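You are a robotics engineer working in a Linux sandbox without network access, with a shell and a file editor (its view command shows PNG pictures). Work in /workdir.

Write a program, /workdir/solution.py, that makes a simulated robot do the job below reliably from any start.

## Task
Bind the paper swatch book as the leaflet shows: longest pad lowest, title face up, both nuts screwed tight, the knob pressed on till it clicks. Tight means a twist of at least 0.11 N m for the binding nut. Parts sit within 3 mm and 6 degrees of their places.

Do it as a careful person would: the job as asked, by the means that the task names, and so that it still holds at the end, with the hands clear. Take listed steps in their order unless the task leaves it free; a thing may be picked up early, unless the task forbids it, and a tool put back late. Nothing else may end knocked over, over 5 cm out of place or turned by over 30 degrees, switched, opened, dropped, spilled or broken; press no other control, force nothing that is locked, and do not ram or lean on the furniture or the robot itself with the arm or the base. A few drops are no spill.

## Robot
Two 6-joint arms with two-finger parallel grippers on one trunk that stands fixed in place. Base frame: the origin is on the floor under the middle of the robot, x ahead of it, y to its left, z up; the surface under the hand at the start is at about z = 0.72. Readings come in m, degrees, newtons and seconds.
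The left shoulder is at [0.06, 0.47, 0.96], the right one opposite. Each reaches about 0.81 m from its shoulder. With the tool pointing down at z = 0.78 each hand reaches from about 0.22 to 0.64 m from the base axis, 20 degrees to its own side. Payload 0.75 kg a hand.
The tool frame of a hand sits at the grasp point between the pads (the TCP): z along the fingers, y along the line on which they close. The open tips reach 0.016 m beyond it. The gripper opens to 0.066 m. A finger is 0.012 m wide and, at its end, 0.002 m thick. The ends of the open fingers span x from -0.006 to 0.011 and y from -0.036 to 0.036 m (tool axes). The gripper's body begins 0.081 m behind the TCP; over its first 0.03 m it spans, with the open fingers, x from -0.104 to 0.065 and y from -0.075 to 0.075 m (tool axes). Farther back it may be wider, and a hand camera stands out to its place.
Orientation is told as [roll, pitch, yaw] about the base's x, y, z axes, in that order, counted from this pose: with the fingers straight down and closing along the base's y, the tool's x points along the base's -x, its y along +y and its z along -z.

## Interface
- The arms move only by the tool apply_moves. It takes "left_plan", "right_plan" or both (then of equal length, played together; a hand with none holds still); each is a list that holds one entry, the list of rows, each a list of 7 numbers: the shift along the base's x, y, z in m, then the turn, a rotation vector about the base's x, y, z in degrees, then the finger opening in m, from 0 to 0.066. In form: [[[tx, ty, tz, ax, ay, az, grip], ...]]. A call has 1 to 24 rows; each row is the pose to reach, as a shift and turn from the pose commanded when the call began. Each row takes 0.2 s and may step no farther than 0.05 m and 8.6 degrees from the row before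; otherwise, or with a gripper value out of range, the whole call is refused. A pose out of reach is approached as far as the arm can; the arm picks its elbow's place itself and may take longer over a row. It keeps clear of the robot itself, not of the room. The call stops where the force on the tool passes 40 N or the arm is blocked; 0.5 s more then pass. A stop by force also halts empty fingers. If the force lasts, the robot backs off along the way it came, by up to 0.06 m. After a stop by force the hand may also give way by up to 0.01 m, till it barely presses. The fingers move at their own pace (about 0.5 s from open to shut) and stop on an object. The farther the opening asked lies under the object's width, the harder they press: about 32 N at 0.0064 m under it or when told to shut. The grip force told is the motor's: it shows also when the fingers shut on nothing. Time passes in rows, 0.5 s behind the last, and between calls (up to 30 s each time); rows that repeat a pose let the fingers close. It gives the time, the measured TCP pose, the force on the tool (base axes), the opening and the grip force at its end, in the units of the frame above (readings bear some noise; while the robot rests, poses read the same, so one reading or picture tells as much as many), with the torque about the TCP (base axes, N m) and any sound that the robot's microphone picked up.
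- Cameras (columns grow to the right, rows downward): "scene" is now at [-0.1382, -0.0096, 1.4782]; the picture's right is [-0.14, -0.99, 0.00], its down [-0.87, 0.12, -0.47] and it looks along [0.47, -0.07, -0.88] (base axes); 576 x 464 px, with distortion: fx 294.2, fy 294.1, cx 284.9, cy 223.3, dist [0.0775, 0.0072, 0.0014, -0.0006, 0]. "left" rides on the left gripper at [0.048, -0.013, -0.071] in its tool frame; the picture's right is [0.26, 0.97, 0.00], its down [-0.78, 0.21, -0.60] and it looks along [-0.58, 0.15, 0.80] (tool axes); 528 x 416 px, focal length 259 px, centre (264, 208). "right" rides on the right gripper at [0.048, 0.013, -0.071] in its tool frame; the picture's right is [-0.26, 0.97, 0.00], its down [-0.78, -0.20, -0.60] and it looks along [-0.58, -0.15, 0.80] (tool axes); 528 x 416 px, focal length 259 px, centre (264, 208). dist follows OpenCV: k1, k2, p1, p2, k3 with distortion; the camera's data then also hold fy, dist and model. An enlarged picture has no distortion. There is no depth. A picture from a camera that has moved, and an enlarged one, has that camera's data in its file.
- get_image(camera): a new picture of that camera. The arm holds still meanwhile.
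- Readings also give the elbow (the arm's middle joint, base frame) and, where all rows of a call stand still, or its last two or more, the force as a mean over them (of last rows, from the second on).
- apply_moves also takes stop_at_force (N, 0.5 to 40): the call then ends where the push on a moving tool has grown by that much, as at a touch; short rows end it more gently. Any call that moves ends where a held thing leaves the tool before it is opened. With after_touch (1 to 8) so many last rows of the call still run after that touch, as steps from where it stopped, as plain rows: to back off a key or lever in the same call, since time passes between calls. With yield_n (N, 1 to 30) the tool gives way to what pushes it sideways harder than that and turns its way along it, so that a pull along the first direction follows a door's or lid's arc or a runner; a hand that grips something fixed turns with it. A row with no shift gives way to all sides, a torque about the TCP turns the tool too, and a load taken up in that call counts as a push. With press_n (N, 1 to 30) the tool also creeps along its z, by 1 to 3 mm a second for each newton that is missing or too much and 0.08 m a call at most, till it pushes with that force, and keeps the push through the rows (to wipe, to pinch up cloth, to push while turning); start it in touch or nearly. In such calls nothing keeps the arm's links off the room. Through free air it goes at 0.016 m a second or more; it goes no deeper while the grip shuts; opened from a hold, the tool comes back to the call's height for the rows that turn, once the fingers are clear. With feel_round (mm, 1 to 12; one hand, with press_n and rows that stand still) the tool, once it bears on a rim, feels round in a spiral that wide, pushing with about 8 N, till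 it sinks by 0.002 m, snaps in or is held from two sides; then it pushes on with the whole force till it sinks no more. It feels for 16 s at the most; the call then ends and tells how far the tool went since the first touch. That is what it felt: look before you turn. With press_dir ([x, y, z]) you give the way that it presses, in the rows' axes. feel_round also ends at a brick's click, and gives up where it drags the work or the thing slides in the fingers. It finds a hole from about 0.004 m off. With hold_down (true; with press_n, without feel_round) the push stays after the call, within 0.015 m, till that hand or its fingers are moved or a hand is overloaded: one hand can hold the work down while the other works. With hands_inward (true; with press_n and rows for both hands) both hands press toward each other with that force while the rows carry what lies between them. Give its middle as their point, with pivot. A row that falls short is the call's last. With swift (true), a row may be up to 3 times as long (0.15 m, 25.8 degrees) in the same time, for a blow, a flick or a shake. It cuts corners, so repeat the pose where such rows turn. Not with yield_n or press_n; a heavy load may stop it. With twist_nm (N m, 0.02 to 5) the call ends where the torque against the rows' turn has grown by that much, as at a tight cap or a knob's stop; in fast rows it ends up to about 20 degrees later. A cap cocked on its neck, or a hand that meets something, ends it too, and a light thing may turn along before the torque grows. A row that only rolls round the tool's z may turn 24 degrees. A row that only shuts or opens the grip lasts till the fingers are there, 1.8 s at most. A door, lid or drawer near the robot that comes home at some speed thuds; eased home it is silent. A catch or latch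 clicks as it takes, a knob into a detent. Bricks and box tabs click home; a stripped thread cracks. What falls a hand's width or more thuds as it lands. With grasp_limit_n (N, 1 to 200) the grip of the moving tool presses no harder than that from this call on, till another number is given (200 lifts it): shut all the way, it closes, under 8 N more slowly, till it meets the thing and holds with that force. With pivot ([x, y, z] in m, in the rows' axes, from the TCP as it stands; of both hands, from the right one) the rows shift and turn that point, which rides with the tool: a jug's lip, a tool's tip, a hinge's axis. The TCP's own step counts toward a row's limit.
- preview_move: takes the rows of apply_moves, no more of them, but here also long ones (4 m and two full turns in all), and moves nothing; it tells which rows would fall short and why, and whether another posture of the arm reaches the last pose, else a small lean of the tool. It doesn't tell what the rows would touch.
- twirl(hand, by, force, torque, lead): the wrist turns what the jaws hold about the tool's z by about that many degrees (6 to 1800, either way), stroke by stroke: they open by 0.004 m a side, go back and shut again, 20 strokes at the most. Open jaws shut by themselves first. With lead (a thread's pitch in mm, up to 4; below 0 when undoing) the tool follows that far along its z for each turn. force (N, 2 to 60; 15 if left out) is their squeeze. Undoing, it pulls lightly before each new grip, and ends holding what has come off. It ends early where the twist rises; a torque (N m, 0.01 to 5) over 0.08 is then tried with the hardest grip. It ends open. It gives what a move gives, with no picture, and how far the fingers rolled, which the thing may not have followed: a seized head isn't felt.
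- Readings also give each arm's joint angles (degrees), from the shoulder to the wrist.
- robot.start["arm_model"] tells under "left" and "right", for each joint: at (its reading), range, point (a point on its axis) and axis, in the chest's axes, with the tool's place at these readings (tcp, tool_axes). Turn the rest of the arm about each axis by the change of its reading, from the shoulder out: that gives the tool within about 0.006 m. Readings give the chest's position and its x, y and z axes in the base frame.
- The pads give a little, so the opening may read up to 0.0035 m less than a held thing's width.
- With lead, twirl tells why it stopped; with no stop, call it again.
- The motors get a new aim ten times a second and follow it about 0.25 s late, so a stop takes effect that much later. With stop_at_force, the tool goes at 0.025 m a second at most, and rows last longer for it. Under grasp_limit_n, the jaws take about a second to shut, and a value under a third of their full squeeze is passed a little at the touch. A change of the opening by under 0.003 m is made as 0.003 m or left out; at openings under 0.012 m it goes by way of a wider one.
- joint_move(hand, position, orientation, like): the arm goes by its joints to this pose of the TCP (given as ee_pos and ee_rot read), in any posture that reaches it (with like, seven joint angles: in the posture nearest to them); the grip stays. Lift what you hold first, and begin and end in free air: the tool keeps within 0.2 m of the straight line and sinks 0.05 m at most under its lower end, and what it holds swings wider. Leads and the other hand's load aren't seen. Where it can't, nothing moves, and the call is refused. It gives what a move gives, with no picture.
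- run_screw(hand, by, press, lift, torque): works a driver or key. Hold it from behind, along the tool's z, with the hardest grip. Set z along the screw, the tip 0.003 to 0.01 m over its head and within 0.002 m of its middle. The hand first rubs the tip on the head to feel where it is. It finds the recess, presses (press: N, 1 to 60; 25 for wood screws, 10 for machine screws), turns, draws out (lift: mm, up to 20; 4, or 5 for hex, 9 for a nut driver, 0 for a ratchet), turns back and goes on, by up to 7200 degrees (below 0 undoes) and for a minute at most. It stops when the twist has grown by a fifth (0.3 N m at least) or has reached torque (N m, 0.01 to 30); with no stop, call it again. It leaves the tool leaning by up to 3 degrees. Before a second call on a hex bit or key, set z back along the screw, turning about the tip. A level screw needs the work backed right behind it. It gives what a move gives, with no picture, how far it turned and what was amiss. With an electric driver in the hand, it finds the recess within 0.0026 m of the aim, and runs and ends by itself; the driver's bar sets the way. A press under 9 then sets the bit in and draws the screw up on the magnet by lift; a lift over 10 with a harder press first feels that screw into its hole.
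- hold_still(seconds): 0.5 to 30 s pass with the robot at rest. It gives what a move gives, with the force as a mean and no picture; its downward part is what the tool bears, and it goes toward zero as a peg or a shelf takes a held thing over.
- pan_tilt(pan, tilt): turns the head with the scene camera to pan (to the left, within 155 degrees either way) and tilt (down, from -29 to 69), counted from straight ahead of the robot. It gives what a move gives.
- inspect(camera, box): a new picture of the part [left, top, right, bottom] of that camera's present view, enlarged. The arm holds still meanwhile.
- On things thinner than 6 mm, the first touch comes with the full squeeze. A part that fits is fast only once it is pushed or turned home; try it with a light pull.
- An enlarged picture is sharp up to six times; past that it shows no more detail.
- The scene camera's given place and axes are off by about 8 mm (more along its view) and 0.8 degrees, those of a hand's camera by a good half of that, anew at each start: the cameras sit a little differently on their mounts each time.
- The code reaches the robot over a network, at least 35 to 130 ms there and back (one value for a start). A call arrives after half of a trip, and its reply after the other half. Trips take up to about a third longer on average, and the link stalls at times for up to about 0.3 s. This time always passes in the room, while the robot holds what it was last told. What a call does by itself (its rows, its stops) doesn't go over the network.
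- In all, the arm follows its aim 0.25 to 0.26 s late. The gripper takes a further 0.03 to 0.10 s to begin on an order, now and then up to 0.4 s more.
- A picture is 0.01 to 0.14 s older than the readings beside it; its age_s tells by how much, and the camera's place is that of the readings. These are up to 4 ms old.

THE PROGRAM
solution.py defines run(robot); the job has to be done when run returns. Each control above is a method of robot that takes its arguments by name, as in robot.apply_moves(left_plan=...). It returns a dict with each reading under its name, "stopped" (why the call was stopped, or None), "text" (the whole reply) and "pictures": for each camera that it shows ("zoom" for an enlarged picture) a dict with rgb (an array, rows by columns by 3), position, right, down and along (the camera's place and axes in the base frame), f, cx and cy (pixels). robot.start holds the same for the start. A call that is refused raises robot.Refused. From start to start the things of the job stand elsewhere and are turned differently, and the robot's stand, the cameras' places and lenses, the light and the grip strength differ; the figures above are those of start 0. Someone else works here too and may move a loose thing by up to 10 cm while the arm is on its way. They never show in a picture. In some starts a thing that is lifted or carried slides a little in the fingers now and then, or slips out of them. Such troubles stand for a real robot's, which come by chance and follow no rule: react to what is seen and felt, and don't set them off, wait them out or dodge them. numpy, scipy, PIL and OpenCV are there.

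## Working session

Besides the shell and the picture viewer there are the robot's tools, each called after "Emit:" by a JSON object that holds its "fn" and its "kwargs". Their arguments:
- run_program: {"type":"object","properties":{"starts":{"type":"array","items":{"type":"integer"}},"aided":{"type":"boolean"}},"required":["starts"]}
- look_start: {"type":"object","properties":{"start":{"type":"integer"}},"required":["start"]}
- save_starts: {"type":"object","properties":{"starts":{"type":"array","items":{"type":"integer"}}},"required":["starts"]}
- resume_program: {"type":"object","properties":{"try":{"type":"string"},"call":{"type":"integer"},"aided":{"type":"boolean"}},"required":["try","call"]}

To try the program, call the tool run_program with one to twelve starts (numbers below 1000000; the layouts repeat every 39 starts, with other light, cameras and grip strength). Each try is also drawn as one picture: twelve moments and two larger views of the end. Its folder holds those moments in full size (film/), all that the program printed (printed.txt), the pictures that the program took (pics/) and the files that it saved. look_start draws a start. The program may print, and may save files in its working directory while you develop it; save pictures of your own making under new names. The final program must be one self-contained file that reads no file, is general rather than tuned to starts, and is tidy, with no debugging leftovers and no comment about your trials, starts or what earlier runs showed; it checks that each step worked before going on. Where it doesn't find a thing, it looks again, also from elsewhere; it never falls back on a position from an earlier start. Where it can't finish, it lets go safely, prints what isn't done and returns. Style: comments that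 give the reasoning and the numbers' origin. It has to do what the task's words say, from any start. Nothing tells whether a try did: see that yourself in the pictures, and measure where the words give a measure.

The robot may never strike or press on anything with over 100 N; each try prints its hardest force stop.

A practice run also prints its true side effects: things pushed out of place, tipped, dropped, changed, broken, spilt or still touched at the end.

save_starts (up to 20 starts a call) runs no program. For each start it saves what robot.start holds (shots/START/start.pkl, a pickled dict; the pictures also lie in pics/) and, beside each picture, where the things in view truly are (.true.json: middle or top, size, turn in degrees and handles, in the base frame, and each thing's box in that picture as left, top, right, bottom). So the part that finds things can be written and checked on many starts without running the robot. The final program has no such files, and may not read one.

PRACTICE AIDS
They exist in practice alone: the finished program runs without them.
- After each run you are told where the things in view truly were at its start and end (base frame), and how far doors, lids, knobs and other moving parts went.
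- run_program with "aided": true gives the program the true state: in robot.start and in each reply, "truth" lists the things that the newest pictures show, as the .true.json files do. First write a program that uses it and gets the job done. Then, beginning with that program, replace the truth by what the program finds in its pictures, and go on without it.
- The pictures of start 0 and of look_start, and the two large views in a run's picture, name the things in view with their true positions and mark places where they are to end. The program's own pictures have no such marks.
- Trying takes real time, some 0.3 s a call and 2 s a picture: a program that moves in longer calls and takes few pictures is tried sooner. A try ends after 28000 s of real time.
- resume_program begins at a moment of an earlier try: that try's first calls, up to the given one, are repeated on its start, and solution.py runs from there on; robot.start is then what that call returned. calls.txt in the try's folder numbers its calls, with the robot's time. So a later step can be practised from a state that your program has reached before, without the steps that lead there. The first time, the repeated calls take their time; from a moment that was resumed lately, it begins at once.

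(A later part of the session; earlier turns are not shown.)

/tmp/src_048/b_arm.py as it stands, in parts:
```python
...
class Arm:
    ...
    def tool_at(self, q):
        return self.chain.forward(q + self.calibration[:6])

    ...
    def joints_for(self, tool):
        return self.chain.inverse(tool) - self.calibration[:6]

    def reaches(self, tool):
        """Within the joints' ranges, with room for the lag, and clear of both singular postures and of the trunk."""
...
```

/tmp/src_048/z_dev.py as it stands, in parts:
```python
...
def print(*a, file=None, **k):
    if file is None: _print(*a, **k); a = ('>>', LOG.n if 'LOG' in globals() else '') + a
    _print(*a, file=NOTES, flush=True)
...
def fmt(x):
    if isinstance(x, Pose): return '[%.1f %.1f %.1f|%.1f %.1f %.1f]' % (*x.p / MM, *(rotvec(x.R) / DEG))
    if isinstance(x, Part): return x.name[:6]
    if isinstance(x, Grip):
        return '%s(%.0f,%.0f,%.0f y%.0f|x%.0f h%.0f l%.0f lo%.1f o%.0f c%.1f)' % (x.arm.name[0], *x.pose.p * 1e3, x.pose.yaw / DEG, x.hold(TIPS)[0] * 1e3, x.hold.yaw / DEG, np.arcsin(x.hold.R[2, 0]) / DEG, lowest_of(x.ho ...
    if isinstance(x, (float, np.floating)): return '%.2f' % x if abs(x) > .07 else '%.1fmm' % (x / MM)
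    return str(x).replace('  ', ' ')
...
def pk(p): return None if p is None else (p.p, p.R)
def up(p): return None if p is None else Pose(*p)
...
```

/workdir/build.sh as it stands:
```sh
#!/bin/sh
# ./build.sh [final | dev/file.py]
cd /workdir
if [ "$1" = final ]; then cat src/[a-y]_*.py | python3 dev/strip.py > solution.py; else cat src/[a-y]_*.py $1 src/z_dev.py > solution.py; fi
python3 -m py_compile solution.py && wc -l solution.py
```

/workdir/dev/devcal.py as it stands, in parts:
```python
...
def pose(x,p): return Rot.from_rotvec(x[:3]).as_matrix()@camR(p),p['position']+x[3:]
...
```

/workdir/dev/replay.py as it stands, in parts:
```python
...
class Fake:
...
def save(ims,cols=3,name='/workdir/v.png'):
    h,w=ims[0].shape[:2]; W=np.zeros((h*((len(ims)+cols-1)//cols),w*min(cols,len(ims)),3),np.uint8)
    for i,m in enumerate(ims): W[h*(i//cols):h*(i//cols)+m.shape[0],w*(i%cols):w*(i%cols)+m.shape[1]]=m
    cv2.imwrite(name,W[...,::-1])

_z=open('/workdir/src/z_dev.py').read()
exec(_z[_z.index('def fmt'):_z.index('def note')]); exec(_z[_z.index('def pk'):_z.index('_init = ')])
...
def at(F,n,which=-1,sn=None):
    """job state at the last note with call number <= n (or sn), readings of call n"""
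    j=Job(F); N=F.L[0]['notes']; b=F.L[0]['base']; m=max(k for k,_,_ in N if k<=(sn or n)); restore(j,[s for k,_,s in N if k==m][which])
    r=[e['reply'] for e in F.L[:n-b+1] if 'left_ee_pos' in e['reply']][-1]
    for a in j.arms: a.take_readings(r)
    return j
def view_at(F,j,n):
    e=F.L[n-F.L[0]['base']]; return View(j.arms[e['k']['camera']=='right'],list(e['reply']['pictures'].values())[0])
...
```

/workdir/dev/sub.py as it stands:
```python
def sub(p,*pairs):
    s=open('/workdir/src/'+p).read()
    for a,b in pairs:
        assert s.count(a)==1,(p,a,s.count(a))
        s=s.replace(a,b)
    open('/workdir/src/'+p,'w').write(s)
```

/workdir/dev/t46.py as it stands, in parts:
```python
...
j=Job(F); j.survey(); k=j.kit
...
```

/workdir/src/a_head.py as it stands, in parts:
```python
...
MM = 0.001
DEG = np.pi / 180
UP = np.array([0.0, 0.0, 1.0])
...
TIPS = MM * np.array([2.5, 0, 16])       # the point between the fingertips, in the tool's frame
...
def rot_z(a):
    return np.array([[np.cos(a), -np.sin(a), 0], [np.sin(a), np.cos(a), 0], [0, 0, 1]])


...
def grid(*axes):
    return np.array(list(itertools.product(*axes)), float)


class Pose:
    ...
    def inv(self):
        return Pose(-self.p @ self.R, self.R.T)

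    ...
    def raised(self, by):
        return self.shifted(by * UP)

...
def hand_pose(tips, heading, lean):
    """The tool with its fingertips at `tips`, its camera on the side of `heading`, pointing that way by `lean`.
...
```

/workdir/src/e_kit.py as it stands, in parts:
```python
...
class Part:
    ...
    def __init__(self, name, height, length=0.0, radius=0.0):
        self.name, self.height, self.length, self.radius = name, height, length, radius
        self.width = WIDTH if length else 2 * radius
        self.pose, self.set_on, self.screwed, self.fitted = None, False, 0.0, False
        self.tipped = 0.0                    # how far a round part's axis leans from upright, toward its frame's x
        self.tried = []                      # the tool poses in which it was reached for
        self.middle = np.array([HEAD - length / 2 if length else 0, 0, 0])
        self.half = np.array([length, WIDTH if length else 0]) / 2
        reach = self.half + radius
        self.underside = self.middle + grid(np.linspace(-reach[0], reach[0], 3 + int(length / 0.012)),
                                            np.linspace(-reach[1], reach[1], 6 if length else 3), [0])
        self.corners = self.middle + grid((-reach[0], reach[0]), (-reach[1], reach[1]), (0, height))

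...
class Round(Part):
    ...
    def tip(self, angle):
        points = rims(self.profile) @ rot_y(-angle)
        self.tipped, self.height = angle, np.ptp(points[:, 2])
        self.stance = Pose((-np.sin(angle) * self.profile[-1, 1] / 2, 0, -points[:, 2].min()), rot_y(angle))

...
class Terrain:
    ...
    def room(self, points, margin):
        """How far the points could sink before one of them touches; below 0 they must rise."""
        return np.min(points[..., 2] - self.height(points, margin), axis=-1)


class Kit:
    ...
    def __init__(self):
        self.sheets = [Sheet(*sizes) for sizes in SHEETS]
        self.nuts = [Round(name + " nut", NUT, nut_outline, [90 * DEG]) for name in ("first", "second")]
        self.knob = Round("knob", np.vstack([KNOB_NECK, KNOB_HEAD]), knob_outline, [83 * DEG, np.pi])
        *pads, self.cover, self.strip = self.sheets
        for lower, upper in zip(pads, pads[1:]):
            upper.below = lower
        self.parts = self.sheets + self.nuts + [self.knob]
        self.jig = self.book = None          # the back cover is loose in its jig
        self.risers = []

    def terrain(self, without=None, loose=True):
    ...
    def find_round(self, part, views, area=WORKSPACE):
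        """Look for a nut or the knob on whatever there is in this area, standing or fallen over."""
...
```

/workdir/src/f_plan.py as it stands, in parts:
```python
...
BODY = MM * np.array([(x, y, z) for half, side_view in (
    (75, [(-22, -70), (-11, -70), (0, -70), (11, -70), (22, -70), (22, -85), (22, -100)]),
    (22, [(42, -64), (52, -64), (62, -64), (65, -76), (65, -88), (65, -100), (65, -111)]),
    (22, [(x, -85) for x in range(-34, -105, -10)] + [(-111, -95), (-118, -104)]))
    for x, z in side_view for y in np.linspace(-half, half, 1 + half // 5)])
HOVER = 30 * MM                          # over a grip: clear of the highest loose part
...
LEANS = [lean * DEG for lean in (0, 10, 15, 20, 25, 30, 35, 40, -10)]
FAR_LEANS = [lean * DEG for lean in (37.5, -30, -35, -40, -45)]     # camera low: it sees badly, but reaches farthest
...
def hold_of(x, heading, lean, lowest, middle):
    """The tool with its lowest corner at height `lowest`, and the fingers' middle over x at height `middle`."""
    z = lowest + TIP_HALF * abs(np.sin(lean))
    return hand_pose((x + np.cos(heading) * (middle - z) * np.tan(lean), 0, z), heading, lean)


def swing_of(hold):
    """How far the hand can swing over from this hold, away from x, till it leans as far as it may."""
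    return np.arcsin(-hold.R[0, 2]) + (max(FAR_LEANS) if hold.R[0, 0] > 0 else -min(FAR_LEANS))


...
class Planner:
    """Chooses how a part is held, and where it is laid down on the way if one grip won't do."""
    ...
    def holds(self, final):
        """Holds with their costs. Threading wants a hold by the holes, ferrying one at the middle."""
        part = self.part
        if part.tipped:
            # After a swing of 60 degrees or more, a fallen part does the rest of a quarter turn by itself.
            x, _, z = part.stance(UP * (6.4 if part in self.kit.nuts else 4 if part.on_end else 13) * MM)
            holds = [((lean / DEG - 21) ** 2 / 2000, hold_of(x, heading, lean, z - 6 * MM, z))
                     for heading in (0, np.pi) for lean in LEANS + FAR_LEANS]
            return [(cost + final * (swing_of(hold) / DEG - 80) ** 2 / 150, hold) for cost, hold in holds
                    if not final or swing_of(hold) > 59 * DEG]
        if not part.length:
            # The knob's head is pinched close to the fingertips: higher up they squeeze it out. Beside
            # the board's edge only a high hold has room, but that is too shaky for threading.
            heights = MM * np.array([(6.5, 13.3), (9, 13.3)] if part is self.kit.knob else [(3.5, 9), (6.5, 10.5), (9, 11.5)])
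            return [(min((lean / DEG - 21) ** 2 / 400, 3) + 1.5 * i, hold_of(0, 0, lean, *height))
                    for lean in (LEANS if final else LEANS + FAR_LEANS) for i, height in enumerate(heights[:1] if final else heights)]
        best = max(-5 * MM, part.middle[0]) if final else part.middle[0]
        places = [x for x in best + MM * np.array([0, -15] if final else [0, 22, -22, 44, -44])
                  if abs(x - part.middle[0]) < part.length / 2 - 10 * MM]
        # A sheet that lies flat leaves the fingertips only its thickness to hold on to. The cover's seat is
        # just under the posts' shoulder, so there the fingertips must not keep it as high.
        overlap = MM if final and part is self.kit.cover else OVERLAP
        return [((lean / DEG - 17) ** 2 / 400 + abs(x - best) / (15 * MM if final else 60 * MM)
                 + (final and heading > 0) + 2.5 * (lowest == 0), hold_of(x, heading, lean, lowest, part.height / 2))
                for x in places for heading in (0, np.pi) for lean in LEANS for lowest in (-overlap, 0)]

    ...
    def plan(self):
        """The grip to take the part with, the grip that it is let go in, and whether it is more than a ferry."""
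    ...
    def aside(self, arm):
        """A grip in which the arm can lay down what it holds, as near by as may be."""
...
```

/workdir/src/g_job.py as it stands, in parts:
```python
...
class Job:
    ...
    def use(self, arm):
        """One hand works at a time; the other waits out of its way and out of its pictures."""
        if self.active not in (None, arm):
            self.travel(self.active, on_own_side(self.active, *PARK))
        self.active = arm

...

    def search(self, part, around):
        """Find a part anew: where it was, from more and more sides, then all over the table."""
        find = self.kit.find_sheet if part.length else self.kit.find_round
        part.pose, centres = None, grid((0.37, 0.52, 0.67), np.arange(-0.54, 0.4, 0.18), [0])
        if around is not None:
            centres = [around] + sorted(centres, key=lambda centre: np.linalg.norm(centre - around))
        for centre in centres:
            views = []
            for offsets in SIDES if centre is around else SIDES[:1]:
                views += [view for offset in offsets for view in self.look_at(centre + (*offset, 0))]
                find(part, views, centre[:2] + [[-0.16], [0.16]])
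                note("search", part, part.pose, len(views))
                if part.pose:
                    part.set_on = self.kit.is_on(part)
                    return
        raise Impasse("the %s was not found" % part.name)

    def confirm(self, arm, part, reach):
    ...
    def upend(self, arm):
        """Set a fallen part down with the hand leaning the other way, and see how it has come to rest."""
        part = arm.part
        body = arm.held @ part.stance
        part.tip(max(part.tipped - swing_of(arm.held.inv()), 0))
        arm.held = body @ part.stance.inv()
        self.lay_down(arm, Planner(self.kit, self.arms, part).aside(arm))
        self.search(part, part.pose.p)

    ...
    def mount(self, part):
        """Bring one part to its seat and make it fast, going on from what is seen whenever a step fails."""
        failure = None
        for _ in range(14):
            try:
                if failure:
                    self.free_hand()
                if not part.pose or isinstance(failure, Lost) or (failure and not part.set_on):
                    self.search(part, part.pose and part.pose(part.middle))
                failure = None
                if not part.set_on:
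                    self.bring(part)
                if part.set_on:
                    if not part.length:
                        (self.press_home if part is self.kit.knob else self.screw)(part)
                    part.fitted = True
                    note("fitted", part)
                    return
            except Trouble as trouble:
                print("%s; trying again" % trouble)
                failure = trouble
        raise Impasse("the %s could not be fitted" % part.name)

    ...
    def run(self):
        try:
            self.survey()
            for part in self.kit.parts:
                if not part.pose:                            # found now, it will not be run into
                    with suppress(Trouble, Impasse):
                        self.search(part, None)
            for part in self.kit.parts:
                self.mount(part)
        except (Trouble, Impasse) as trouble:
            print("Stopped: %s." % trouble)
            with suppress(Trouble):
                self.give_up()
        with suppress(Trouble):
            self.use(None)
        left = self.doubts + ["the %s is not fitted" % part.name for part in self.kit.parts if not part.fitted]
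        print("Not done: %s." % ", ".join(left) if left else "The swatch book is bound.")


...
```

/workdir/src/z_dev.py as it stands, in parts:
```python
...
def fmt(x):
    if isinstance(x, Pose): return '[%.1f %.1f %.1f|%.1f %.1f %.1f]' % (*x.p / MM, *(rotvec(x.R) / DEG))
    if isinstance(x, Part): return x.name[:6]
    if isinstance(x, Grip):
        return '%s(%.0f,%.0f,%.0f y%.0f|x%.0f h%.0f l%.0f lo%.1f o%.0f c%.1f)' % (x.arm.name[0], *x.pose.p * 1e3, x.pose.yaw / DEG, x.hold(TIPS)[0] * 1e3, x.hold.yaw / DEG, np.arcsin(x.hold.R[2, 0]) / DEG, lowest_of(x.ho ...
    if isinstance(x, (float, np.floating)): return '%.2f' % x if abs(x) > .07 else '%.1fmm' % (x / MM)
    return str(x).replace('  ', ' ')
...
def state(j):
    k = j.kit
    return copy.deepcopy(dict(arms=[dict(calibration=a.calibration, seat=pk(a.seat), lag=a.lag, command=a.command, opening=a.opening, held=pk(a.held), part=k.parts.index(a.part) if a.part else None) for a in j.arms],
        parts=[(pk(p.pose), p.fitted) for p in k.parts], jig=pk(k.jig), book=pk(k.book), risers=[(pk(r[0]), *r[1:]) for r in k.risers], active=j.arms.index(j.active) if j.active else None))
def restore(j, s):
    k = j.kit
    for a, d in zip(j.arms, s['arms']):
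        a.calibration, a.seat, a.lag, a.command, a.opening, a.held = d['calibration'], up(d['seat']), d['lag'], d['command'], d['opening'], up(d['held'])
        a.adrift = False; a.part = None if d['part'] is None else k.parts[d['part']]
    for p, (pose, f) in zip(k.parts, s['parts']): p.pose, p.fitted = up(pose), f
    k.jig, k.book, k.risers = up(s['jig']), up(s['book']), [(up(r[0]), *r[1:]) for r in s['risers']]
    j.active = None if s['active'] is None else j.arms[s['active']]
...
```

```bash
cd /workdir; python3 - <<'E'
exec(open('/workdir/dev/sub.py').read())
sub('g_job.py',
('''    def search(self, part, around):''','''    def search(self, part):'''),
('''        part.pose, centres = None, grid((0.37, 0.52, 0.67), np.arange(-0.54, 0.4, 0.18), [0])
        if around is not None:
''','''        if part.pose:
            part.last_seen, part.pose = part.pose(part.middle), None
        around, centres = part.last_seen, grid((0.37, 0.52, 0.67), np.arange(-0.54, 0.4, 0.18), [0])
        if around is not None:
'''),
('self.search(part, part.pose.p)','self.search(part)'),
('self.search(part, part.pose and part.pose(part.middle))','self.search(part)'),
('self.search(part, None)','self.search(part)'),
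)
sub('e_kit.py',
('''        self.pose, self.set_on, self.screwed, self.fitted = None, False, 0.0, False
''','''        self.pose = self.last_seen = None
        self.set_on, self.screwed, self.fitted = False, 0.0, False
'''))
sub('z_dev.py',
("parts=[(pk(p.pose), p.fitted) for p in k.parts],","parts=[(pk(p.pose), p.fitted) for p in k.parts], tipped=[p.tipped for p in k.parts], tints=[p.tint for p in k.sheets],"),
("    k.jig, k.book, k.risers = up(","    for p, t in zip(k.parts, s.get('tipped', [])):\n        if t: p.tip(t)\n    for p, t in zip(k.sheets, s.get('tints', [])): p.tint = t\n    k.jig, k.book, k.risers = up("),
("    if isinstance(x, Part): return x.name[:6]","    if isinstance(x, Part): return x.name[:6] + ('@%d' % round(x.tipped / DEG) if x.tipped else '')"),
)
E
cat > dev/t58.py <<'E'
exec(open('/workdir/dev/replay.py').read())
CASES=[('048_start4',982),('048_start5',875),('048_start8',553),('048_start10',574),('048_start12',1045),('044_start19',1084)]
for d,n1 in CASES:
    F=Fake(d); j=at(F,n1); k=j.kit; part=[p for p in k.parts if not p.fitted][0]; part.pose=None
    ns=[n for n in range(n1-60,n1+1) if F.L[n]['fn']=='get_image'][-3:]
    V=[view_at(F,at(F,n,sn=n1),n) for n in ns]
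    ctr=np.mean([(v.arm.tool_at(v.q)(TIPS)) for v in V],axis=0)[:2]+(0.04,0)
    k.find_round(part,V,ctr+[[-.16],[.16]]); t0=time.time()
    try: take,give,last=Planner(k,j.arms,part).plan()
    except Impasse as e: print(d,e); continue
    print(d,fmt(part),fmt(take),fmt(give) if not last else 'swing %.0f'%(swing_of(take.hold)/DEG),'%.0fs'%(time.time()-t0))
    if last:
        arm=take.arm; arm.q=arm.joints_for(take.pose@take.hold); arm.held=take.hold.inv(); arm.part=part
        body = arm.held @ part.stance
        part.tip(max(part.tipped - swing_of(arm.held.inv()), 0))
        arm.held = body @ part.stance.inv(); t0=time.time()
        print('    ',fmt(part),fmt(Planner(k,j.arms,part).aside(arm)),'%.0fs'%(time.time()-t0))
# the finger-base case
F=Fake('048_start1'); j=at(F,688); k=j.kit; part=k.nuts[1]
for i in range(3):
    take,give,last=Planner(k,j.arms,part).plan(); print(fmt(take),fmt(give),last); part.tried.append(take.pose@take.hold)
E
python3 dev/t58.py
```

```text
048_start4 knob@83 l(317,-61,737 y63|x2 h180 l35 lo2.9 o25 c13.5) swing 80 0s
     knob@3 l(326,-10,731 y-135|x3 h180 l-45 lo7.1 o32 c0.0) 0s
048_start5 first @90 l(499,-8,730 y151|x-2 h180 l35 lo1.6 o29 c0.0) swing 80 0s
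     first @10 l(493,-11,730 y-82|x3 h180 l-45 lo1.4 o29 c0.0) 0s
048_start8 first @90 l(443,-11,734 y96|x-2 h180 l35 lo1.6 o29 c0.0) swing 80 0s
     first @10 l(431,7,732 y-105|x3 h180 l-45 lo1.4 o29 c0.0) 0s
048_start10 first @90 r(460,-108,732 y-92|x-1 h180 l15 lo1.7 o29 c0.0) swing 60 0s
     first @30 r(451,-112,731 y-38|x3 h180 l-45 lo2.3 o29 c0.0) 0s
048_start12 no way found to bring the knob to its place
044_start19 knob@180 l(300,-129,731 y90|x-2 h180 l35 lo7.0 o32 c0.0) swing 80 0s
     knob@100 l(307,-133,732 y-90|x-2 h180 l-45 lo4.4 o32 c0.0) 0s
r(495,-78,731 y120|x1 h0 l35 lo6.5 o22 c3.1) r(282,11,731 y98|x1 h0 l35 lo6.5 o29 c0.0) False
r(495,-78,731 y-68|x-0 h0 l-45 lo6.5 o22 c1.7) r(285,-421,731 y-98|x-0 h0 l-45 lo6.5 o29 c0.0) False
r(495,-78,731 y-60|x-1 h0 l-35 lo6.5 o22 c3.1) r(285,-421,731 y-105|x-1 h0 l-35 lo6.5 o29 c0.0) False
```

```bash
cd /workdir; cat > dev/t59.py <<'E'
exec(open('/workdir/dev/replay.py').read())
d,n1='048_start12',1045
F=Fake(d); j=at(F,n1); k=j.kit; part=k.knob; part.pose=None
ns=[n for n in range(n1-60,n1+1) if F.L[n]['fn']=='get_image'][-3:]
V=[view_at(F,at(F,n,sn=n1),n) for n in ns]
k.find_round(part,V,np.array([.51,-.05])+[[-.16],[.16]])
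print(fmt(part.pose),fmt(k.book),fmt(k.book.inv()@part.pose))
P=Planner(k,j.arms,part)
for cost,hold in P.holds(False):
    tool=part.pose@hold
    print('%4.0f %4.0f'%(hold.yaw/DEG,np.arcsin(hold.R[2,0])/DEG),[a.reaches(tool) and a.reaches(tool.raised(HOVER)) for a in j.arms],'%.0f %.0f %.0f'%(P.terrain.room(tool(P.clouds[P.openings[1]]),1.5*MM)/MM,P.terrain.room(tool(BODY),5*MM)/MM,(tool(BODY)[:,0].max()-P.farthest)/MM))
save([v.rgb for v in V],3)
E
python3 dev/t59.py
```

```text
[514.5 -49.5 729.8|-0.0 -0.0 -33.4] [470.4 -69.3 731.2|-0.0 -0.0 1.5] [44.6 18.7 -1.5|0.0 0.0 -34.9]
   0    0 [False, False] 4 28 -55
   0   10 [False, False] -5 23 -69
   0   15 [False, False] -13 20 -76
   0   20 [False, False] -22 16 -82
   0   25 [False, False] -24 16 -89
   0   30 [False, False] -27 17 -96
   0   35 [True, False] -35 14 -103
   0   40 [True, False] -38 11 -110
   0  -10 [False, False] 4 31 -38
   0   38 [True, False] -36 14 -107
   0  -30 [False, False] 4 55 -11
   0  -35 [False, False] 4 47 -6
   0  -40 [False, False] 4 39 -1
   0  -45 [False, False] 4 31 3
 180    0 [False, False] 4 22 -7
 180   10 [False, False] 4 30 8
 180   15 [False, False] 4 33 15
 180   20 [False, False] 4 39 20
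 180   25 [False, False] 4 61 25
 180   30 [False, False] 4 49 28
 180   35 [False, False] 4 37 31
 180   40 [False, False] 4 25 32
 180  -10 [False, False] -5 24 -25
 180   38 [False, False] 4 31 32
 180  -30 [False, False] -27 14 -69
 180  -35 [True, False] -35 16 -81
 180  -40 [True, False] -38 12 -91
 180  -45 [True, False] -40 8 -102
```

View /workdir/v.png

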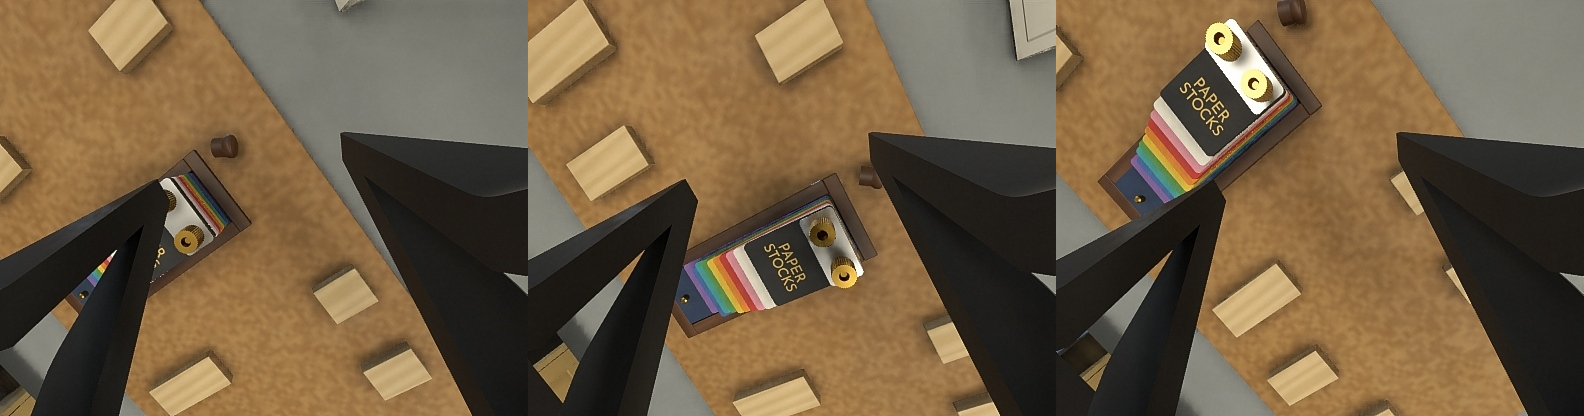

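```bash
cd /workdir; python3 - <<'E'
exec(open('/workdir/dev/sub.py').read())
sub('f_plan.py',
('''    return hand_pose((x + np.cos(heading) * (middle - z) * np.tan(lean), 0, z), heading, lean)
''','''    return hand_pose((x, 0, z) + rot_z(heading)[:, 0] * (middle - z) * np.tan(lean), heading, lean)
'''),
('''            # After a swing of 60 degrees or more, a fallen part does the rest of a quarter turn by itself.
            x, _, z = part.stance(UP * (6.4 if part in self.kit.nuts else 4 if part.on_end else 13) * MM)
            holds = [((lean / DEG - 21) ** 2 / 2000, hold_of(x, heading, lean, z - 6 * MM, z))
                     for heading in (0, np.pi) for lean in LEANS + FAR_LEANS]
''','''            # To be upended it is held across its axis, the knob by its head unless it stands on that. After a
            # swing of 60 degrees or more, it does the rest of a quarter turn by itself. A ferry may hold its ends.
            x, _, z = part.stance(UP * (6.4 if part in self.kit.nuts else 4 if part.on_end else 13) * MM)
            holds = [((lean / DEG - 21) ** 2 / 2000 + quarter % 2, hold_of(x * (quarter % 2 == 0), quarter * np.pi / 2, lean, z - 6 * MM, z))
                     for quarter in range(0, 4, 2 if final else 1) for lean in LEANS + FAR_LEANS]
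'''))
sub('e_kit.py',("[83 * DEG, np.pi]","[82 * DEG, np.pi]"))
E
python3 dev/t58.py | head -12
cat > dev/r3.py <<'E'
RESUME=[('048_start4',982),('048_start5',863),('048_start8',553),('048_start10',574),('048_start12',1045),('044_start19',1084)]
LOUD=1
class Enough(Exception): pass
def resumed(job):
    part=[p for p in job.kit.parts if not p.fitted][0]
    c={'048_start4':(.322,-.063),'048_start5':(.505,-.011),'048_start8':(.442,-.009),'048_start10':(.458,-.108),'048_start12':(.511,-.051),'044_start19':(.3,-.129)}[RESUME[0]]
    part.last_seen=np.array([*c,.74]); part.pose=None
    if part is not job.kit.knob: job.screw=lambda p: None
    job.mount(part)
    job.use(None)
E
./build.sh dev/r3.py
```

```text
048_start4 knob@82 l(317,-61,737 y62|x2 h180 l40 lo3.1 o32 c13.0) swing 85 0s
     knob l(326,-10,731 y-135|x2 h180 l-42 lo6.9 o32 c0.0) 0s
048_start5 first @90 l(499,-8,730 y151|x-2 h180 l35 lo1.6 o29 c0.0) swing 80 0s
     first @10 l(493,-11,730 y-82|x3 h180 l-45 lo1.4 o29 c0.0) 0s
048_start8 first @90 l(443,-11,734 y96|x-2 h180 l35 lo1.6 o29 c0.0) swing 80 0s
     first @10 l(431,7,732 y-105|x3 h180 l-45 lo1.4 o29 c0.0) 0s
048_start10 first @90 r(460,-108,732 y-92|x-1 h180 l15 lo1.7 o29 c0.0) swing 60 0s
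     first @30 r(451,-112,731 y-38|x3 h180 l-45 lo2.3 o29 c0.0) 0s
048_start12 no way found to bring the knob to its place
044_start19 knob@180 l(300,-129,731 y90|x-2 h180 l35 lo7.0 o32 c0.0) swing 80 0s
     knob@100 l(307,-133,732 y-90|x-2 h180 l-45 lo4.4 o32 c0.0) 0s
r(495,-78,731 y120|x1 h0 l35 lo6.5 o22 c3.1) r(282,11,731 y98|x1 h0 l35 lo6.5 o29 c0.0) False
1883 solution.py
```

Emit:
{"fn": "resume_program", "kwargs": {"try": "048_start10", "call": 574, "aided": true}}

```text
start 10: the program ran to its end; ended at 865 s after 6 calls; force stops 0; side effects: none; picture: runs/050_start10/film.png
truly, at the start (base frame, m): swatch pad middle [0.341, 0.047, 0.741], turned -90.0 degrees; swatch pad middle [0.337, -0.309, 0.741], turned -90.0 degrees; swatch pad middle [0.333, -0.485, 0.741], turned -90.0 degrees; swatch pad middle [0.329, 0.135, 0.741], turned -90.0 degrees; swatch pad middle [0.325, -0.041, 0.741], turned -90.0 degrees; swatch pad middle [0.321, -0.397, 0.741], turned -90.0 degrees; swatch pad middle [0.503, 0.135, 0.741], turned -90.0 degrees; swatch pad middle [0.507, -0.041, 0.741], turned -90.0 degrees; swatch pad middle [0.511, -0.397, 0.741], turned -90.0 degrees; front cover middle [0.516, -0.309, 0.74], turned -90.0 degrees; spine strip middle [0.52, 0.047, 0.74], turned -90.0 degrees; binding nut middle [0.614, -0.121, 0.726], turned -66.0 degrees; binding nut middle [0.591, -0.067, 0.726], turned -107.0 degrees; pull knob middle [0.513, -0.54, 0.737], turned -42.0 degrees; posted back cover middle [0.39, -0.175, 0.758], turned -90.0 degrees; swatch kit board middle [0.41, -0.175, 0.729], turned -90.0 degrees
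truly, at the end (base frame, m): swatch pad middle [0.406, -0.174, 0.737], turned -90.0 degrees; swatch pad middle [0.41, -0.174, 0.741], turned -90.0 degrees; swatch pad middle [0.414, -0.173, 0.745], turned -90.0 degrees; swatch pad middle [0.418, -0.175, 0.749], turned -90.0 degrees; swatch pad middle [0.422, -0.174, 0.752], turned -90.0 degrees; swatch pad middle [0.426, -0.174, 0.756], turned -90.0 degrees; swatch pad middle [0.43, -0.174, 0.76], turned -90.0 degrees; swatch pad middle [0.434, -0.175, 0.764], turned -90.0 degrees; swatch pad middle [0.438, -0.174, 0.768], turned -91.0 degrees; front cover middle [0.443, -0.174, 0.772], turned -90.0 degrees; spine strip middle [0.465, -0.174, 0.775], turned -90.0 degrees; binding nut middle [0.614, -0.121, 0.726], turned -66.0 degrees; binding nut middle [0.458, -0.108, 0.737], turned -178.0 degrees; pull knob middle [0.513, -0.54, 0.737], turned -42.0 degrees; posted back cover middle [0.391, -0.174, 0.758], turned -90.0 degrees; swatch kit board middle [0.41, -0.175, 0.729], turned -90.0 degrees
truly, parts that move: embossing roller carrier plate slides from 0 (shut) to 250 (open) mm: 0 at the start, 0 to 0 on the way, 0 at the end
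('048_start10', 574)
580 search first @90 [461.0 -107.6 732.0|-0.0 0.0 -88.3] 3
         ~~~~~~~^^^
  File "solution.py", line 1792, in resumed
    job.mount(part)
    ~~~~~~~~~^^^^^^
  File "solution.py", line 1729, in mount
    self.bring(part)
    ~~~~~~~~~~^^^^^^
  File "solution.py", line 1705, in bring
    note("plan", part, take, give)
    ~~~~^^^^^^^^^^^^^^^^^^^^^^^^^^
  File "solution.py", line 1835, in note
    print(LOG.n, *map(fmt, a), file=NOTES, flush=True)
    ~~~~~^^^^^^^^^^^^^^^^^^^^^^^^^^^^^^^^^^^^^^^^^^^^^
  File "solution.py", line 1827, in fmt
    return '%s(%.0f,%.0f,%.0f y%.0f|x%.0f h%.0f l%.0f lo%.1f o%.0f c%.1f)' % (x.arm.name[0], *x.pose.p * 1e3, x.pose.yaw / DEG, x.hold(TIPS)[0] * 1e3, x.hold.yaw / DEG, np.arcsin(x.hold.R[2, 0]) / DEG, lowest_of(x.hold) / MM, x.opening * 1e3, x.cost)
                                                                                              ^^^^^^^^
AttributeError: 'NoneType' object has no attribute 'p'

cpu 4
```

```bash
cd /workdir; sed -i 's/    if isinstance(x, Grip):/    if isinstance(x, Grip) and not x.pose: return "upend"\n    if isinstance(x, Grip):/' src/z_dev.py; python3 dev/t59.py | sed -n '17,30p;45,58p'; ./build.sh dev/r3.py
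```

```text
  90   10 [False, True] -17 23 -58
  90   15 [False, True] -26 20 -62
  90   20 [False, True] -28 16 -66
  90   25 [False, True] -30 11 -70
  90   30 [False, True] -32 6 -74
  90   35 [False, True] -35 7 -78
  90   40 [False, True] -38 2 -82
  90  -10 [False, False] 2 44 -39
  90   38 [False, True] -36 5 -80
  90  -30 [False, False] 4 46 -20
  90  -35 [False, False] 4 38 -16
  90  -40 [False, False] 4 30 -12
  90  -45 [False, False] 4 22 -9
 180    0 [False, False] 4 22 -7
 -90   10 [False, False] 2 32 -28
 -90   15 [False, False] 4 33 -24
 -90   20 [False, False] 4 39 -21
 -90   25 [False, False] 4 54 -18
 -90   30 [False, False] 4 45 -15
 -90   35 [False, False] 4 37 -14
 -90   40 [False, False] 4 25 -13
 -90  -10 [False, True] -17 13 -50
 -90   38 [False, False] 4 31 -13
 -90  -30 [False, True] -32 7 -71
 -90  -35 [False, True] -35 4 -76
 -90  -40 [False, True] -38 5 -79
 -90  -45 [False, True] -40 0 -83
1884 solution.py
```

Emit:
{"fn": "resume_program", "kwargs": {"try": "048_start10", "call": 574, "aided": true}}

```text
start 10: the program ran to its end; ended at 957 s after 64 calls; force stops 0; side effects: none; picture: runs/051_start10/film.png
truly, at the start (base frame, m): swatch pad middle [0.341, 0.047, 0.741], turned -90.0 degrees; swatch pad middle [0.337, -0.309, 0.741], turned -90.0 degrees; swatch pad middle [0.333, -0.485, 0.741], turned -90.0 degrees; swatch pad middle [0.329, 0.135, 0.741], turned -90.0 degrees; swatch pad middle [0.325, -0.041, 0.741], turned -90.0 degrees; swatch pad middle [0.321, -0.397, 0.741], turned -90.0 degrees; swatch pad middle [0.503, 0.135, 0.741], turned -90.0 degrees; swatch pad middle [0.507, -0.041, 0.741], turned -90.0 degrees; swatch pad middle [0.511, -0.397, 0.741], turned -90.0 degrees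; front cover middle [0.516, -0.309, 0.74], turned -90.0 degrees; spine strip middle [0.52, 0.047, 0.74], turned -90.0 degrees; binding nut middle [0.614, -0.121, 0.726], turned -66.0 degrees; binding nut middle [0.591, -0.067, 0.726], turned -107.0 degrees; pull knob middle [0.513, -0.54, 0.737], turned -42.0 degrees; posted back cover middle [0.39, -0.175, 0.758], turned -90.0 degrees; swatch kit board middle [0.41, -0.175, 0.729], turned -90.0 degrees
truly, at the end (base frame, m): swatch pad middle [0.406, -0.175, 0.737], turned -90.0 degrees; swatch pad middle [0.41, -0.175, 0.741], turned -90.0 degrees; swatch pad middle [0.413, -0.174, 0.745], turned -91.0 degrees; swatch pad middle [0.418, -0.176, 0.749], turned -90.0 degrees; swatch pad middle [0.421, -0.175, 0.752], turned -90.0 degrees; swatch pad middle [0.425, -0.175, 0.756], turned -90.0 degrees; swatch pad middle [0.43, -0.175, 0.76], turned -91.0 degrees; swatch pad middle [0.433, -0.176, 0.764], turned -90.0 degrees; swatch pad middle [0.437, -0.175, 0.768], turned -91.0 degrees; front cover middle [0.443, -0.175, 0.772], turned -90.0 degrees; spine strip middle [0.465, -0.175, 0.775], turned -90.0 degrees; binding nut middle [0.614, -0.121, 0.726], turned -66.0 degrees; binding nut middle [0.464, -0.16, 0.789], turned -178.0 degrees; posted back cover middle [0.39, -0.175, 0.758], turned -90.0 degrees; swatch kit board middle [0.41, -0.175, 0.729], turned -90.0 degrees
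('048_start10', 574)
580 search first @90 [460.9 -107.7 731.9|0.0 0.0 91.5] 3
580 plan first @90 r(461,-108,732 y-89|x-1 h180 l15 lo1.7 o29 c1.0) upend
583 confirm first @90 [459.5 -109.1 731.2|-0.0 0.0 -83.3] 0.78
587 confirm first @90 [459.4 -109.1 730.6|-0.0 0.0 -86.9] 0.78
589 confirm first @90 [457.6 -110.2 728.7|-0.0 0.0 -87.4] 0.88
591 grip first @90 15.1mm [-0.2 -3.8 -1.6|-0.2 0.1 -0.7]
593 held first @30 [447.9 -113.1 750.4|-0.1 0.4 -37.6] 0.81 [-1.2 -0.9 -0.0|-0.0 -0.0 0.0]
609 search first  [445.0 -107.0 732.1|0.0 -0.0 -0.0] 3
609 plan first  r(445,-107,732 y-45|x1 h0 l20 lo3.5 o29 c0.0) r(464,-157,781 y-67|x1 h0 l20 lo3.5 o29 c1.0)
613 confirm first  [444.6 -106.6 732.2|0.0 -0.0 -45.0] 0.95
615 confirm first  [444.4 -106.5 732.1|0.0 -0.0 -45.0] 0.91
617 confirm first  [444.6 -106.4 731.5|0.0 -0.0 -45.0] 0.91
619 grip first  14.9mm [0.1 -0.0 -0.7|0.1 0.0 0.2]
621 held first  [455.7 -139.3 796.1|-0.1 -0.1 -67.4] 0.86 [-0.3 0.1 0.1|0.0 -0.0 -0.0]
621 book first  [463.9 -172.4 731.7|-0.0 -0.0 0.9] 0.95 0.49
627 felt first  [ 0.2 5.2 -1. ] [-0.2, 1.5, 6.4]
630 held first  [455.2 -138.6 795.9|0.0 0.1 -66.5] 0.98 [0.1 -0.0 0.0|-0.0 -0.0 -0.0]
630 book first  [463.9 -172.3 731.2|-0.0 -0.0 0.9] 0.95 0.49
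632 hover [-0.5 0.9 3.5] [-0.2 -0.1 -0.5]
633 touched [ 1. -0.7 -3.5] [-5.6, -6.2, 2.2]
633 entered first  True [ 1. -0.7 -3.5] [-5.6, -6.2, 2.2]
635 down first  [ 1.2 -0.6 -3.5] [4.9, 5.5, 4.8]
637 fitted first 
cpu 9
```

```bash
cd /workdir; sed -i '/job.screw=lambda/d; /^LOUD/d' dev/r3.py; ./build.sh dev/r3.py
```

```text
1882 solution.py
```

Emit:
{"fn": "resume_program", "kwargs": {"try": "048_start5", "call": 863, "aided": true}}

```text
start 5: the program ran to its end; ended at 2007 s after 234 calls; force stops 0; side effects: none; picture: runs/052_start5/film.png
truly, at the start (base frame, m): swatch pad middle [0.341, 0.147, 0.741], turned -90.0 degrees; swatch pad middle [0.337, -0.209, 0.741], turned -90.0 degrees; swatch pad middle [0.333, -0.385, 0.741], turned -90.0 degrees; swatch pad middle [0.329, 0.235, 0.741], turned -90.0 degrees; swatch pad middle [0.325, 0.059, 0.741], turned -90.0 degrees; swatch pad middle [0.321, -0.297, 0.741], turned -90.0 degrees; swatch pad middle [0.503, 0.235, 0.741], turned -90.0 degrees; swatch pad middle [0.507, 0.059, 0.741], turned -90.0 degrees; swatch pad middle [0.511, -0.297, 0.741], turned -90.0 degrees; front cover middle [0.516, -0.209, 0.74], turned -90.0 degrees; spine strip middle [0.52, 0.147, 0.74], turned -90.0 degrees; binding nut middle [0.593, 0.043, 0.726], turned 12.0 degrees; binding nut middle [0.65, -0.186, 0.726], turned -26.0 degrees; pull knob middle [0.41, -0.275, 0.737], turned -95.0 degrees; posted back cover middle [0.39, -0.075, 0.758], turned -90.0 degrees; swatch kit board middle [0.41, -0.075, 0.729], turned -90.0 degrees
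truly, at the end (base frame, m): swatch pad middle [0.406, -0.075, 0.737], turned -90.0 degrees; swatch pad middle [0.41, -0.075, 0.741], turned -90.0 degrees; swatch pad middle [0.414, -0.075, 0.745], turned -90.0 degrees; swatch pad middle [0.418, -0.074, 0.749], turned -91.0 degrees; swatch pad middle [0.422, -0.074, 0.753], turned -91.0 degrees; swatch pad middle [0.426, -0.074, 0.757], turned -91.0 degrees; swatch pad middle [0.43, -0.074, 0.761], turned -91.0 degrees; swatch pad middle [0.433, -0.074, 0.765], turned -91.0 degrees; swatch pad middle [0.437, -0.074, 0.769], turned -92.0 degrees; front cover middle [0.442, -0.074, 0.772], turned -91.0 degrees; spine strip middle [0.464, -0.075, 0.775], turned -91.0 degrees; binding nut middle [0.464, -0.06, 0.783], turned -116.0 degrees; binding nut middle [0.65, -0.186, 0.726], turned -26.0 degrees; pull knob middle [0.41, -0.275, 0.737], turned -95.0 degrees; posted back cover middle [0.39, -0.075, 0.758], turned -90.0 degrees; swatch kit board middle [0.41, -0.075, 0.729], turned -90.0 degrees
truly, parts that move: embossing roller carrier plate slides from 0 (shut) to 250 (open) mm: 0 at the start, 0 to 0 on the way, 0 at the end
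('048_start5', 863)
The first nut is down. Twist: 0.10 N m by the motors, 0.14 N m by the grip.
cpu 9
```

Emit:
{"fn": "resume_program", "kwargs": {"try": "048_start4", "call": 982, "aided": true}}

```text
start 4: the program ran to its end; ended at 2042 s after 91 calls; force stops 0; side effects: none; picture: runs/053_start4/film.png
truly, at the start (base frame, m): swatch pad middle [0.341, 0.147, 0.741], turned -90.0 degrees; swatch pad middle [0.337, -0.209, 0.741], turned -90.0 degrees; swatch pad middle [0.333, -0.385, 0.741], turned -90.0 degrees; swatch pad middle [0.329, 0.235, 0.741], turned -90.0 degrees; swatch pad middle [0.325, 0.059, 0.741], turned -90.0 degrees; swatch pad middle [0.321, -0.297, 0.741], turned -90.0 degrees; swatch pad middle [0.503, 0.235, 0.741], turned -90.0 degrees; swatch pad middle [0.507, 0.059, 0.741], turned -90.0 degrees; swatch pad middle [0.511, -0.297, 0.741], turned -90.0 degrees; front cover middle [0.516, -0.209, 0.74], turned -90.0 degrees; spine strip middle [0.52, 0.147, 0.74], turned -90.0 degrees; binding nut middle [0.576, 0.197, 0.726], turned -23.0 degrees; binding nut middle [0.633, -0.105, 0.726], turned -40.0 degrees; posted back cover middle [0.39, -0.075, 0.758], turned -90.0 degrees; swatch kit board middle [0.41, -0.075, 0.729], turned -90.0 degrees
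truly, at the end (base frame, m): swatch pad middle [0.405, -0.075, 0.737], turned -90.0 degrees; swatch pad middle [0.408, -0.075, 0.741], turned -90.0 degrees; swatch pad middle [0.412, -0.075, 0.745], turned -90.0 degrees; swatch pad middle [0.416, -0.075, 0.749], turned -90.0 degrees; swatch pad middle [0.42, -0.075, 0.753], turned -90.0 degrees; swatch pad middle [0.424, -0.074, 0.757], turned -91.0 degrees; swatch pad middle [0.428, -0.075, 0.761], turned -91.0 degrees; swatch pad middle [0.433, -0.076, 0.765], turned -89.0 degrees; swatch pad middle [0.436, -0.075, 0.769], turned -91.0 degrees; front cover middle [0.441, -0.075, 0.772], turned -91.0 degrees; spine strip middle [0.463, -0.075, 0.775], turned -90.0 degrees; pull knob middle [0.317, -0.074, 0.744], turned 19.0 degrees; posted back cover middle [0.39, -0.075, 0.758], turned -90.0 degrees; swatch kit board middle [0.41, -0.075, 0.729], turned -90.0 degrees
truly, parts that move: embossing roller carrier plate slides from 0 (shut) to 250 (open) mm: 0 at the start, 0 to 0 on the way, 0 at the end
('048_start4', 982)
1070 HEARD snap
cpu 14
```

Emit:
{"fn": "resume_program", "kwargs": {"try": "044_start19", "call": 1084, "aided": true}}

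```text
start 19: the program ran to its end; ended at 2301 s after 118 calls; force stops 0; side effects: none; picture: runs/054_start19/film.png
truly, at the start (base frame, m): swatch pad middle [0.341, 0.147, 0.741], turned -90.0 degrees; swatch pad middle [0.337, -0.209, 0.741], turned -90.0 degrees; swatch pad middle [0.333, -0.385, 0.741], turned -90.0 degrees; swatch pad middle [0.329, 0.235, 0.741], turned -90.0 degrees; swatch pad middle [0.325, 0.059, 0.741], turned -90.0 degrees; swatch pad middle [0.321, -0.297, 0.741], turned -90.0 degrees; swatch pad middle [0.503, 0.235, 0.741], turned -90.0 degrees; swatch pad middle [0.507, 0.059, 0.741], turned -90.0 degrees; swatch pad middle [0.511, -0.297, 0.741], turned -90.0 degrees; front cover middle [0.516, -0.209, 0.74], turned -90.0 degrees; spine strip middle [0.52, 0.147, 0.74], turned -90.0 degrees; binding nut middle [0.451, -0.22, 0.735], turned -21.0 degrees; binding nut middle [0.42, -0.144, 0.735], turned 145.0 degrees; pull knob middle [0.462, -0.15, 0.737], turned 65.0 degrees; posted back cover middle [0.39, -0.075, 0.758], turned -90.0 degrees; swatch kit board middle [0.41, -0.075, 0.729], turned -90.0 degrees
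truly, at the end (base frame, m): swatch pad middle [0.404, -0.076, 0.737], turned -89.0 degrees; swatch pad middle [0.408, -0.076, 0.741], turned -89.0 degrees; swatch pad middle [0.412, -0.076, 0.745], turned -90.0 degrees; swatch pad middle [0.416, -0.075, 0.749], turned -90.0 degrees; swatch pad middle [0.42, -0.075, 0.753], turned -91.0 degrees; swatch pad middle [0.424, -0.074, 0.757], turned -91.0 degrees; swatch pad middle [0.428, -0.075, 0.761], turned -90.0 degrees; swatch pad middle [0.432, -0.074, 0.765], turned -91.0 degrees; front cover middle [0.441, -0.074, 0.772], turned -91.0 degrees; pull knob middle [0.316, -0.075, 0.744], turned 30.0 degrees; posted back cover middle [0.389, -0.075, 0.758], turned -90.0 degrees; swatch kit board middle [0.41, -0.075, 0.729], turned -90.0 degrees
truly, parts that move: embossing roller carrier plate slides from 0 (shut) to 250 (open) mm: 0 at the start, 0 to 0 on the way, 0 at the end
('044_start19', 1084)
1199 HEARD snap
cpu 18
```

```bash
cd /workdir; for d in runs/052* runs/053* runs/054*; do echo == $d; grep -v 'stroke\|sight\|hover\|touched' $d/notes.txt | cut -c1-150; done
```

```text
== runs/052_start5
869 search first @90 [498.9 -9.5 729.4|0.0 -0.0 150.7] 3
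869 plan first @90 l(499,-10,729 y151|x-2 h180 l35 lo1.6 o29 c0.0) upend
872 confirm first @90 [499.4 -8.2 730.5|0.0 -0.0 150.9] 0.89
876 confirm first @90 [499.3 -7.8 730.5|0.0 -0.0 151.0] 1.00
878 confirm first @90 [499.5 -8.1 730.2|-0.0 -0.0 150.9] 0.98
880 grip first @90 14.7mm [-0.2 -0.2 0.2|-0.1 -0.0 -0.2]
883 held first @10 [489.9 -8.9 751.0|0.2 0.1 -82.9] 0.82 [-1.4 -1.5 -0.1|-0.0 0.0 0.0]
895 search first  [494.0 -10.2 729.4|0.0 0.0 0.0] 3
895 plan first  r(494,-10,729 y60|x1 h0 l20 lo3.5 o29 c0.3) r(457,-58,781 y-8|x1 h0 l20 lo3.5 o29 c1.0)
902 confirm first  [492.7 -11.5 730.2|0.0 0.0 60.0] 0.91
906 confirm first  [492.7 -11.3 731.1|0.0 0.0 60.0] 0.91
909 confirm first  [492.9 -11.3 732.1|0.0 0.0 60.0] 0.93
911 grip first  14.7mm [-0.4 -0.2 1.5|-0.1 -0.0 -0.0]
915 held first  [437.9 -55.4 795.8|0.1 -0.1 -7.4] 0.86 [0.5 -0.2 -0.0|-0.0 -0.0 0.0]
915 book first  [457.6 -72.5 730.0|-0.0 -0.0 0.2] 0.85 1.00
919 felt first  [1.3 7.7 3.2] [0.1, 0.9, 7.2]
922 held first  [438.1 -53.9 798.5|0.4 -0.2 -7.2] 0.95 [-0.3 0.2 0.0|-0.0 -0.0 -0.0]
922 book first  [457.5 -71.9 731.6|-0.0 -0.0 0.2] 0.81 1.00
928 entered first  True [ 0.3 -0.4 -3.3] [-0.7, 0.1, 4.5]
930 down first  [ 0.6 -0.5 -3.5] [-1.5, -2.0, 4.5]
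940 nut right [1.1 -0.5 1.6|0.0 0.0 0.0]
1038 twist 0.074
1066 twist 0.103
1094 twist 0.103
>> 1095 The first nut is down. Twist: 0.10 N m by the motors, 0.14 N m by the grip.
1095 fitted first 
>> 1097 cpu 9
== runs/053_start4
988 search knob@82 [317.6 -61.0 737.6|0.0 -0.0 63.4] 3
988 plan knob@82 l(318,-61,738 y63|x2 h180 l35 lo3.1 o32 c13.0) upend
995 confirm knob@82 [318.0 -58.3 739.5|0.0 -0.0 64.8] 1.00
998 confirm knob@82 [317.9 -58.4 740.1|0.0 -0.0 65.0] 0.98
1001 confirm knob@82 [318.1 -58.4 739.5|0.0 -0.0 65.2] 0.97
1003 grip knob@82 16.5mm [-0.8 0.0 -0.6|-0.1 0.1 0.4]
1006 held knob@2 [326.0 -10.1 751.5|0.3 0.1 -135.1] 0.93 [0.4 0.1 -0.1|-0.0 -0.0 0.0]
1024 search knob [326.3 -10.1 732.9|-0.0 0.0 -0.0] 3
1024 plan knob l(326,-10,733 y-135|x2 h0 l20 lo6.5 o32 c0.0) l(314,-71,741 y-97|x2 h0 l20 lo6.5 o32 c0.0)
1028 confirm knob [328.0 -9.8 733.4|-0.0 -0.0 -135.0] 1.00
1032 confirm knob [328.0 -9.5 733.1|-0.0 -0.0 -135.0] 1.00
1035 confirm knob [327.8 -9.4 733.0|-0.0 -0.0 -135.0] 1.00
1037 grip knob 16.2mm [0.7 -0.0 -2.4|0.0 0.1 0.0]
1039 held knob [316.2 -51.2 754.1|-0.3 -0.3 -97.3] 0.95 [-0.2 -0.4 0.0|0.0 0.0 0.0]
1039 book knob [459.4 -68.7 731.5|-0.0 -0.0 0.3] 1.00 1.00
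1044 felt knob [1.9 6.2 2.4] [-2.2, 2.6, 6.5]
1047 held knob [314.7 -50.7 754.1|0.0 -0.2 -97.2] 0.95 [-0.0 -0.0 0.0|-0.0 -0.0 -0.0]
1047 book knob [460.1 -68.8 732.7|-0.0 -0.0 0.3] 1.00 1.00
1052 entered knob True [-0.7 -0.9 -2.9] [-4.6, 7.7, 3.0]
1054 down knob [-0.6 -0.1 -5.1] [1.7, -3.4, 0.9]
1063 confirm knob [312.4 -71.2 740.2|0.0 -0.0 -179.7] 0.98
>> 1070 1070 HEARD snap
1070 push [ 0.6 0.2 -2.8] [1.3, 2.7, 14.1]
1071 fitted knob
>> 1073 cpu 14
== runs/054_start19
1090 search knob@180 [300.4 -129.5 732.0|-0.0 -0.0 80.1] 3
1090 plan knob@180 l(300,-130,732 y88|x-2 h180 l35 lo7.0 o32 c0.0) upend
1097 confirm knob@180 [299.3 -126.6 732.9|-0.0 -0.0 87.6] 1.00
1099 confirm knob@180 [299.3 -127.1 733.3|-0.0 0.0 87.6] 1.00
1102 confirm knob@180 [299.2 -127.0 733.3|-0.0 0.0 87.6] 0.94
1104 grip knob@180 14.1mm [1.1 0.3 -0.7|-0.1 -0.3 -0.1]
1107 held knob@100 [304.8 -129.0 752.9|-0.0 -0.3 -90.1] 0.71 [-5.0 -1.1 -0.0|-0.0 0.0 -0.0]
1123 search knob@82 [308.5 -134.1 733.3|0.0 0.0 -89.5] 3
1123 plan knob@82 r(309,-134,733 y-89|x2 h180 l35 lo3.1 o32 c0.0) upend
1130 confirm knob@82 [310.3 -137.0 731.2|0.0 0.0 -89.2] 0.89
1136 confirm knob@82 [310.0 -137.2 730.3|0.0 0.0 -88.9] 1.00
1138 confirm knob@82 [310.3 -137.5 730.4|0.0 0.0 -88.8] 0.95
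1140 grip knob@82 16.3mm [2.1 -3.6 -0.2|-0.5 0.1 -0.1]
1143 held knob@2 [307.6 -155.8 751.7|-0.3 0.1 179.7] 0.98 [-0.7 -0.4 -0.2|-0.0 0.0 0.0]
1156 search knob [308.2 -157.7 731.6|-0.0 -0.0 0.0] 3
1156 plan knob r(308,-158,732 y-180|x2 h0 l20 lo6.5 o32 c0.0) r(317,-74,740 y180|x2 h0 l20 lo6.5 o32 c0.0)
1160 confirm knob [308.9 -157.1 731.2|0.0 -0.0 -180.0] 1.00
1162 confirm knob [309.2 -157.1 730.6|0.0 -0.0 -180.0] 1.00
1164 confirm knob [309.4 -157.4 730.7|0.0 -0.0 -180.0] 1.00
1166 grip knob 16.3mm [0.1 0.6 1.5|0.3 -0.2 -0.2]
1168 held knob [334.7 -77.3 746.9|-0.7 -0.9 -179.8] 1.00 [-0.4 0.3 -0.0|0.0 0.0 -0.0]
1168 book knob [464.8 -74.7 731.0|-0.0 -0.0 -0.1] 1.00 1.00
1173 felt knob [-0.3 4.3 -0. ] [-7.3, -9.4, 8.4]
1176 held knob [337.4 -74.3 749.4|-0.1 0.1 -179.8] 1.00 [-0.0 -0.1 -0.0|-0.0 -0.0 -0.0]
1176 book knob [464.9 -74.6 730.9|-0.0 -0.0 -0.1] 1.00 1.00
1183 entered knob True [-0.1 0.3 -2.7] [-3.6, -2.8, 2.2]
1185 down knob [-0.  1.4 -5.1] [-4.6, -5.7, 1.9]
1190 confirm knob [316.8 -75.6 739.5|-0.0 0.0 179.9] 0.92
>> 1199 1199 HEARD snap
1199 push [ 0.6 0.9 -2.8] [2.4, 2.7, 18.7]
1200 fitted knob
>> 1202 cpu 18
```

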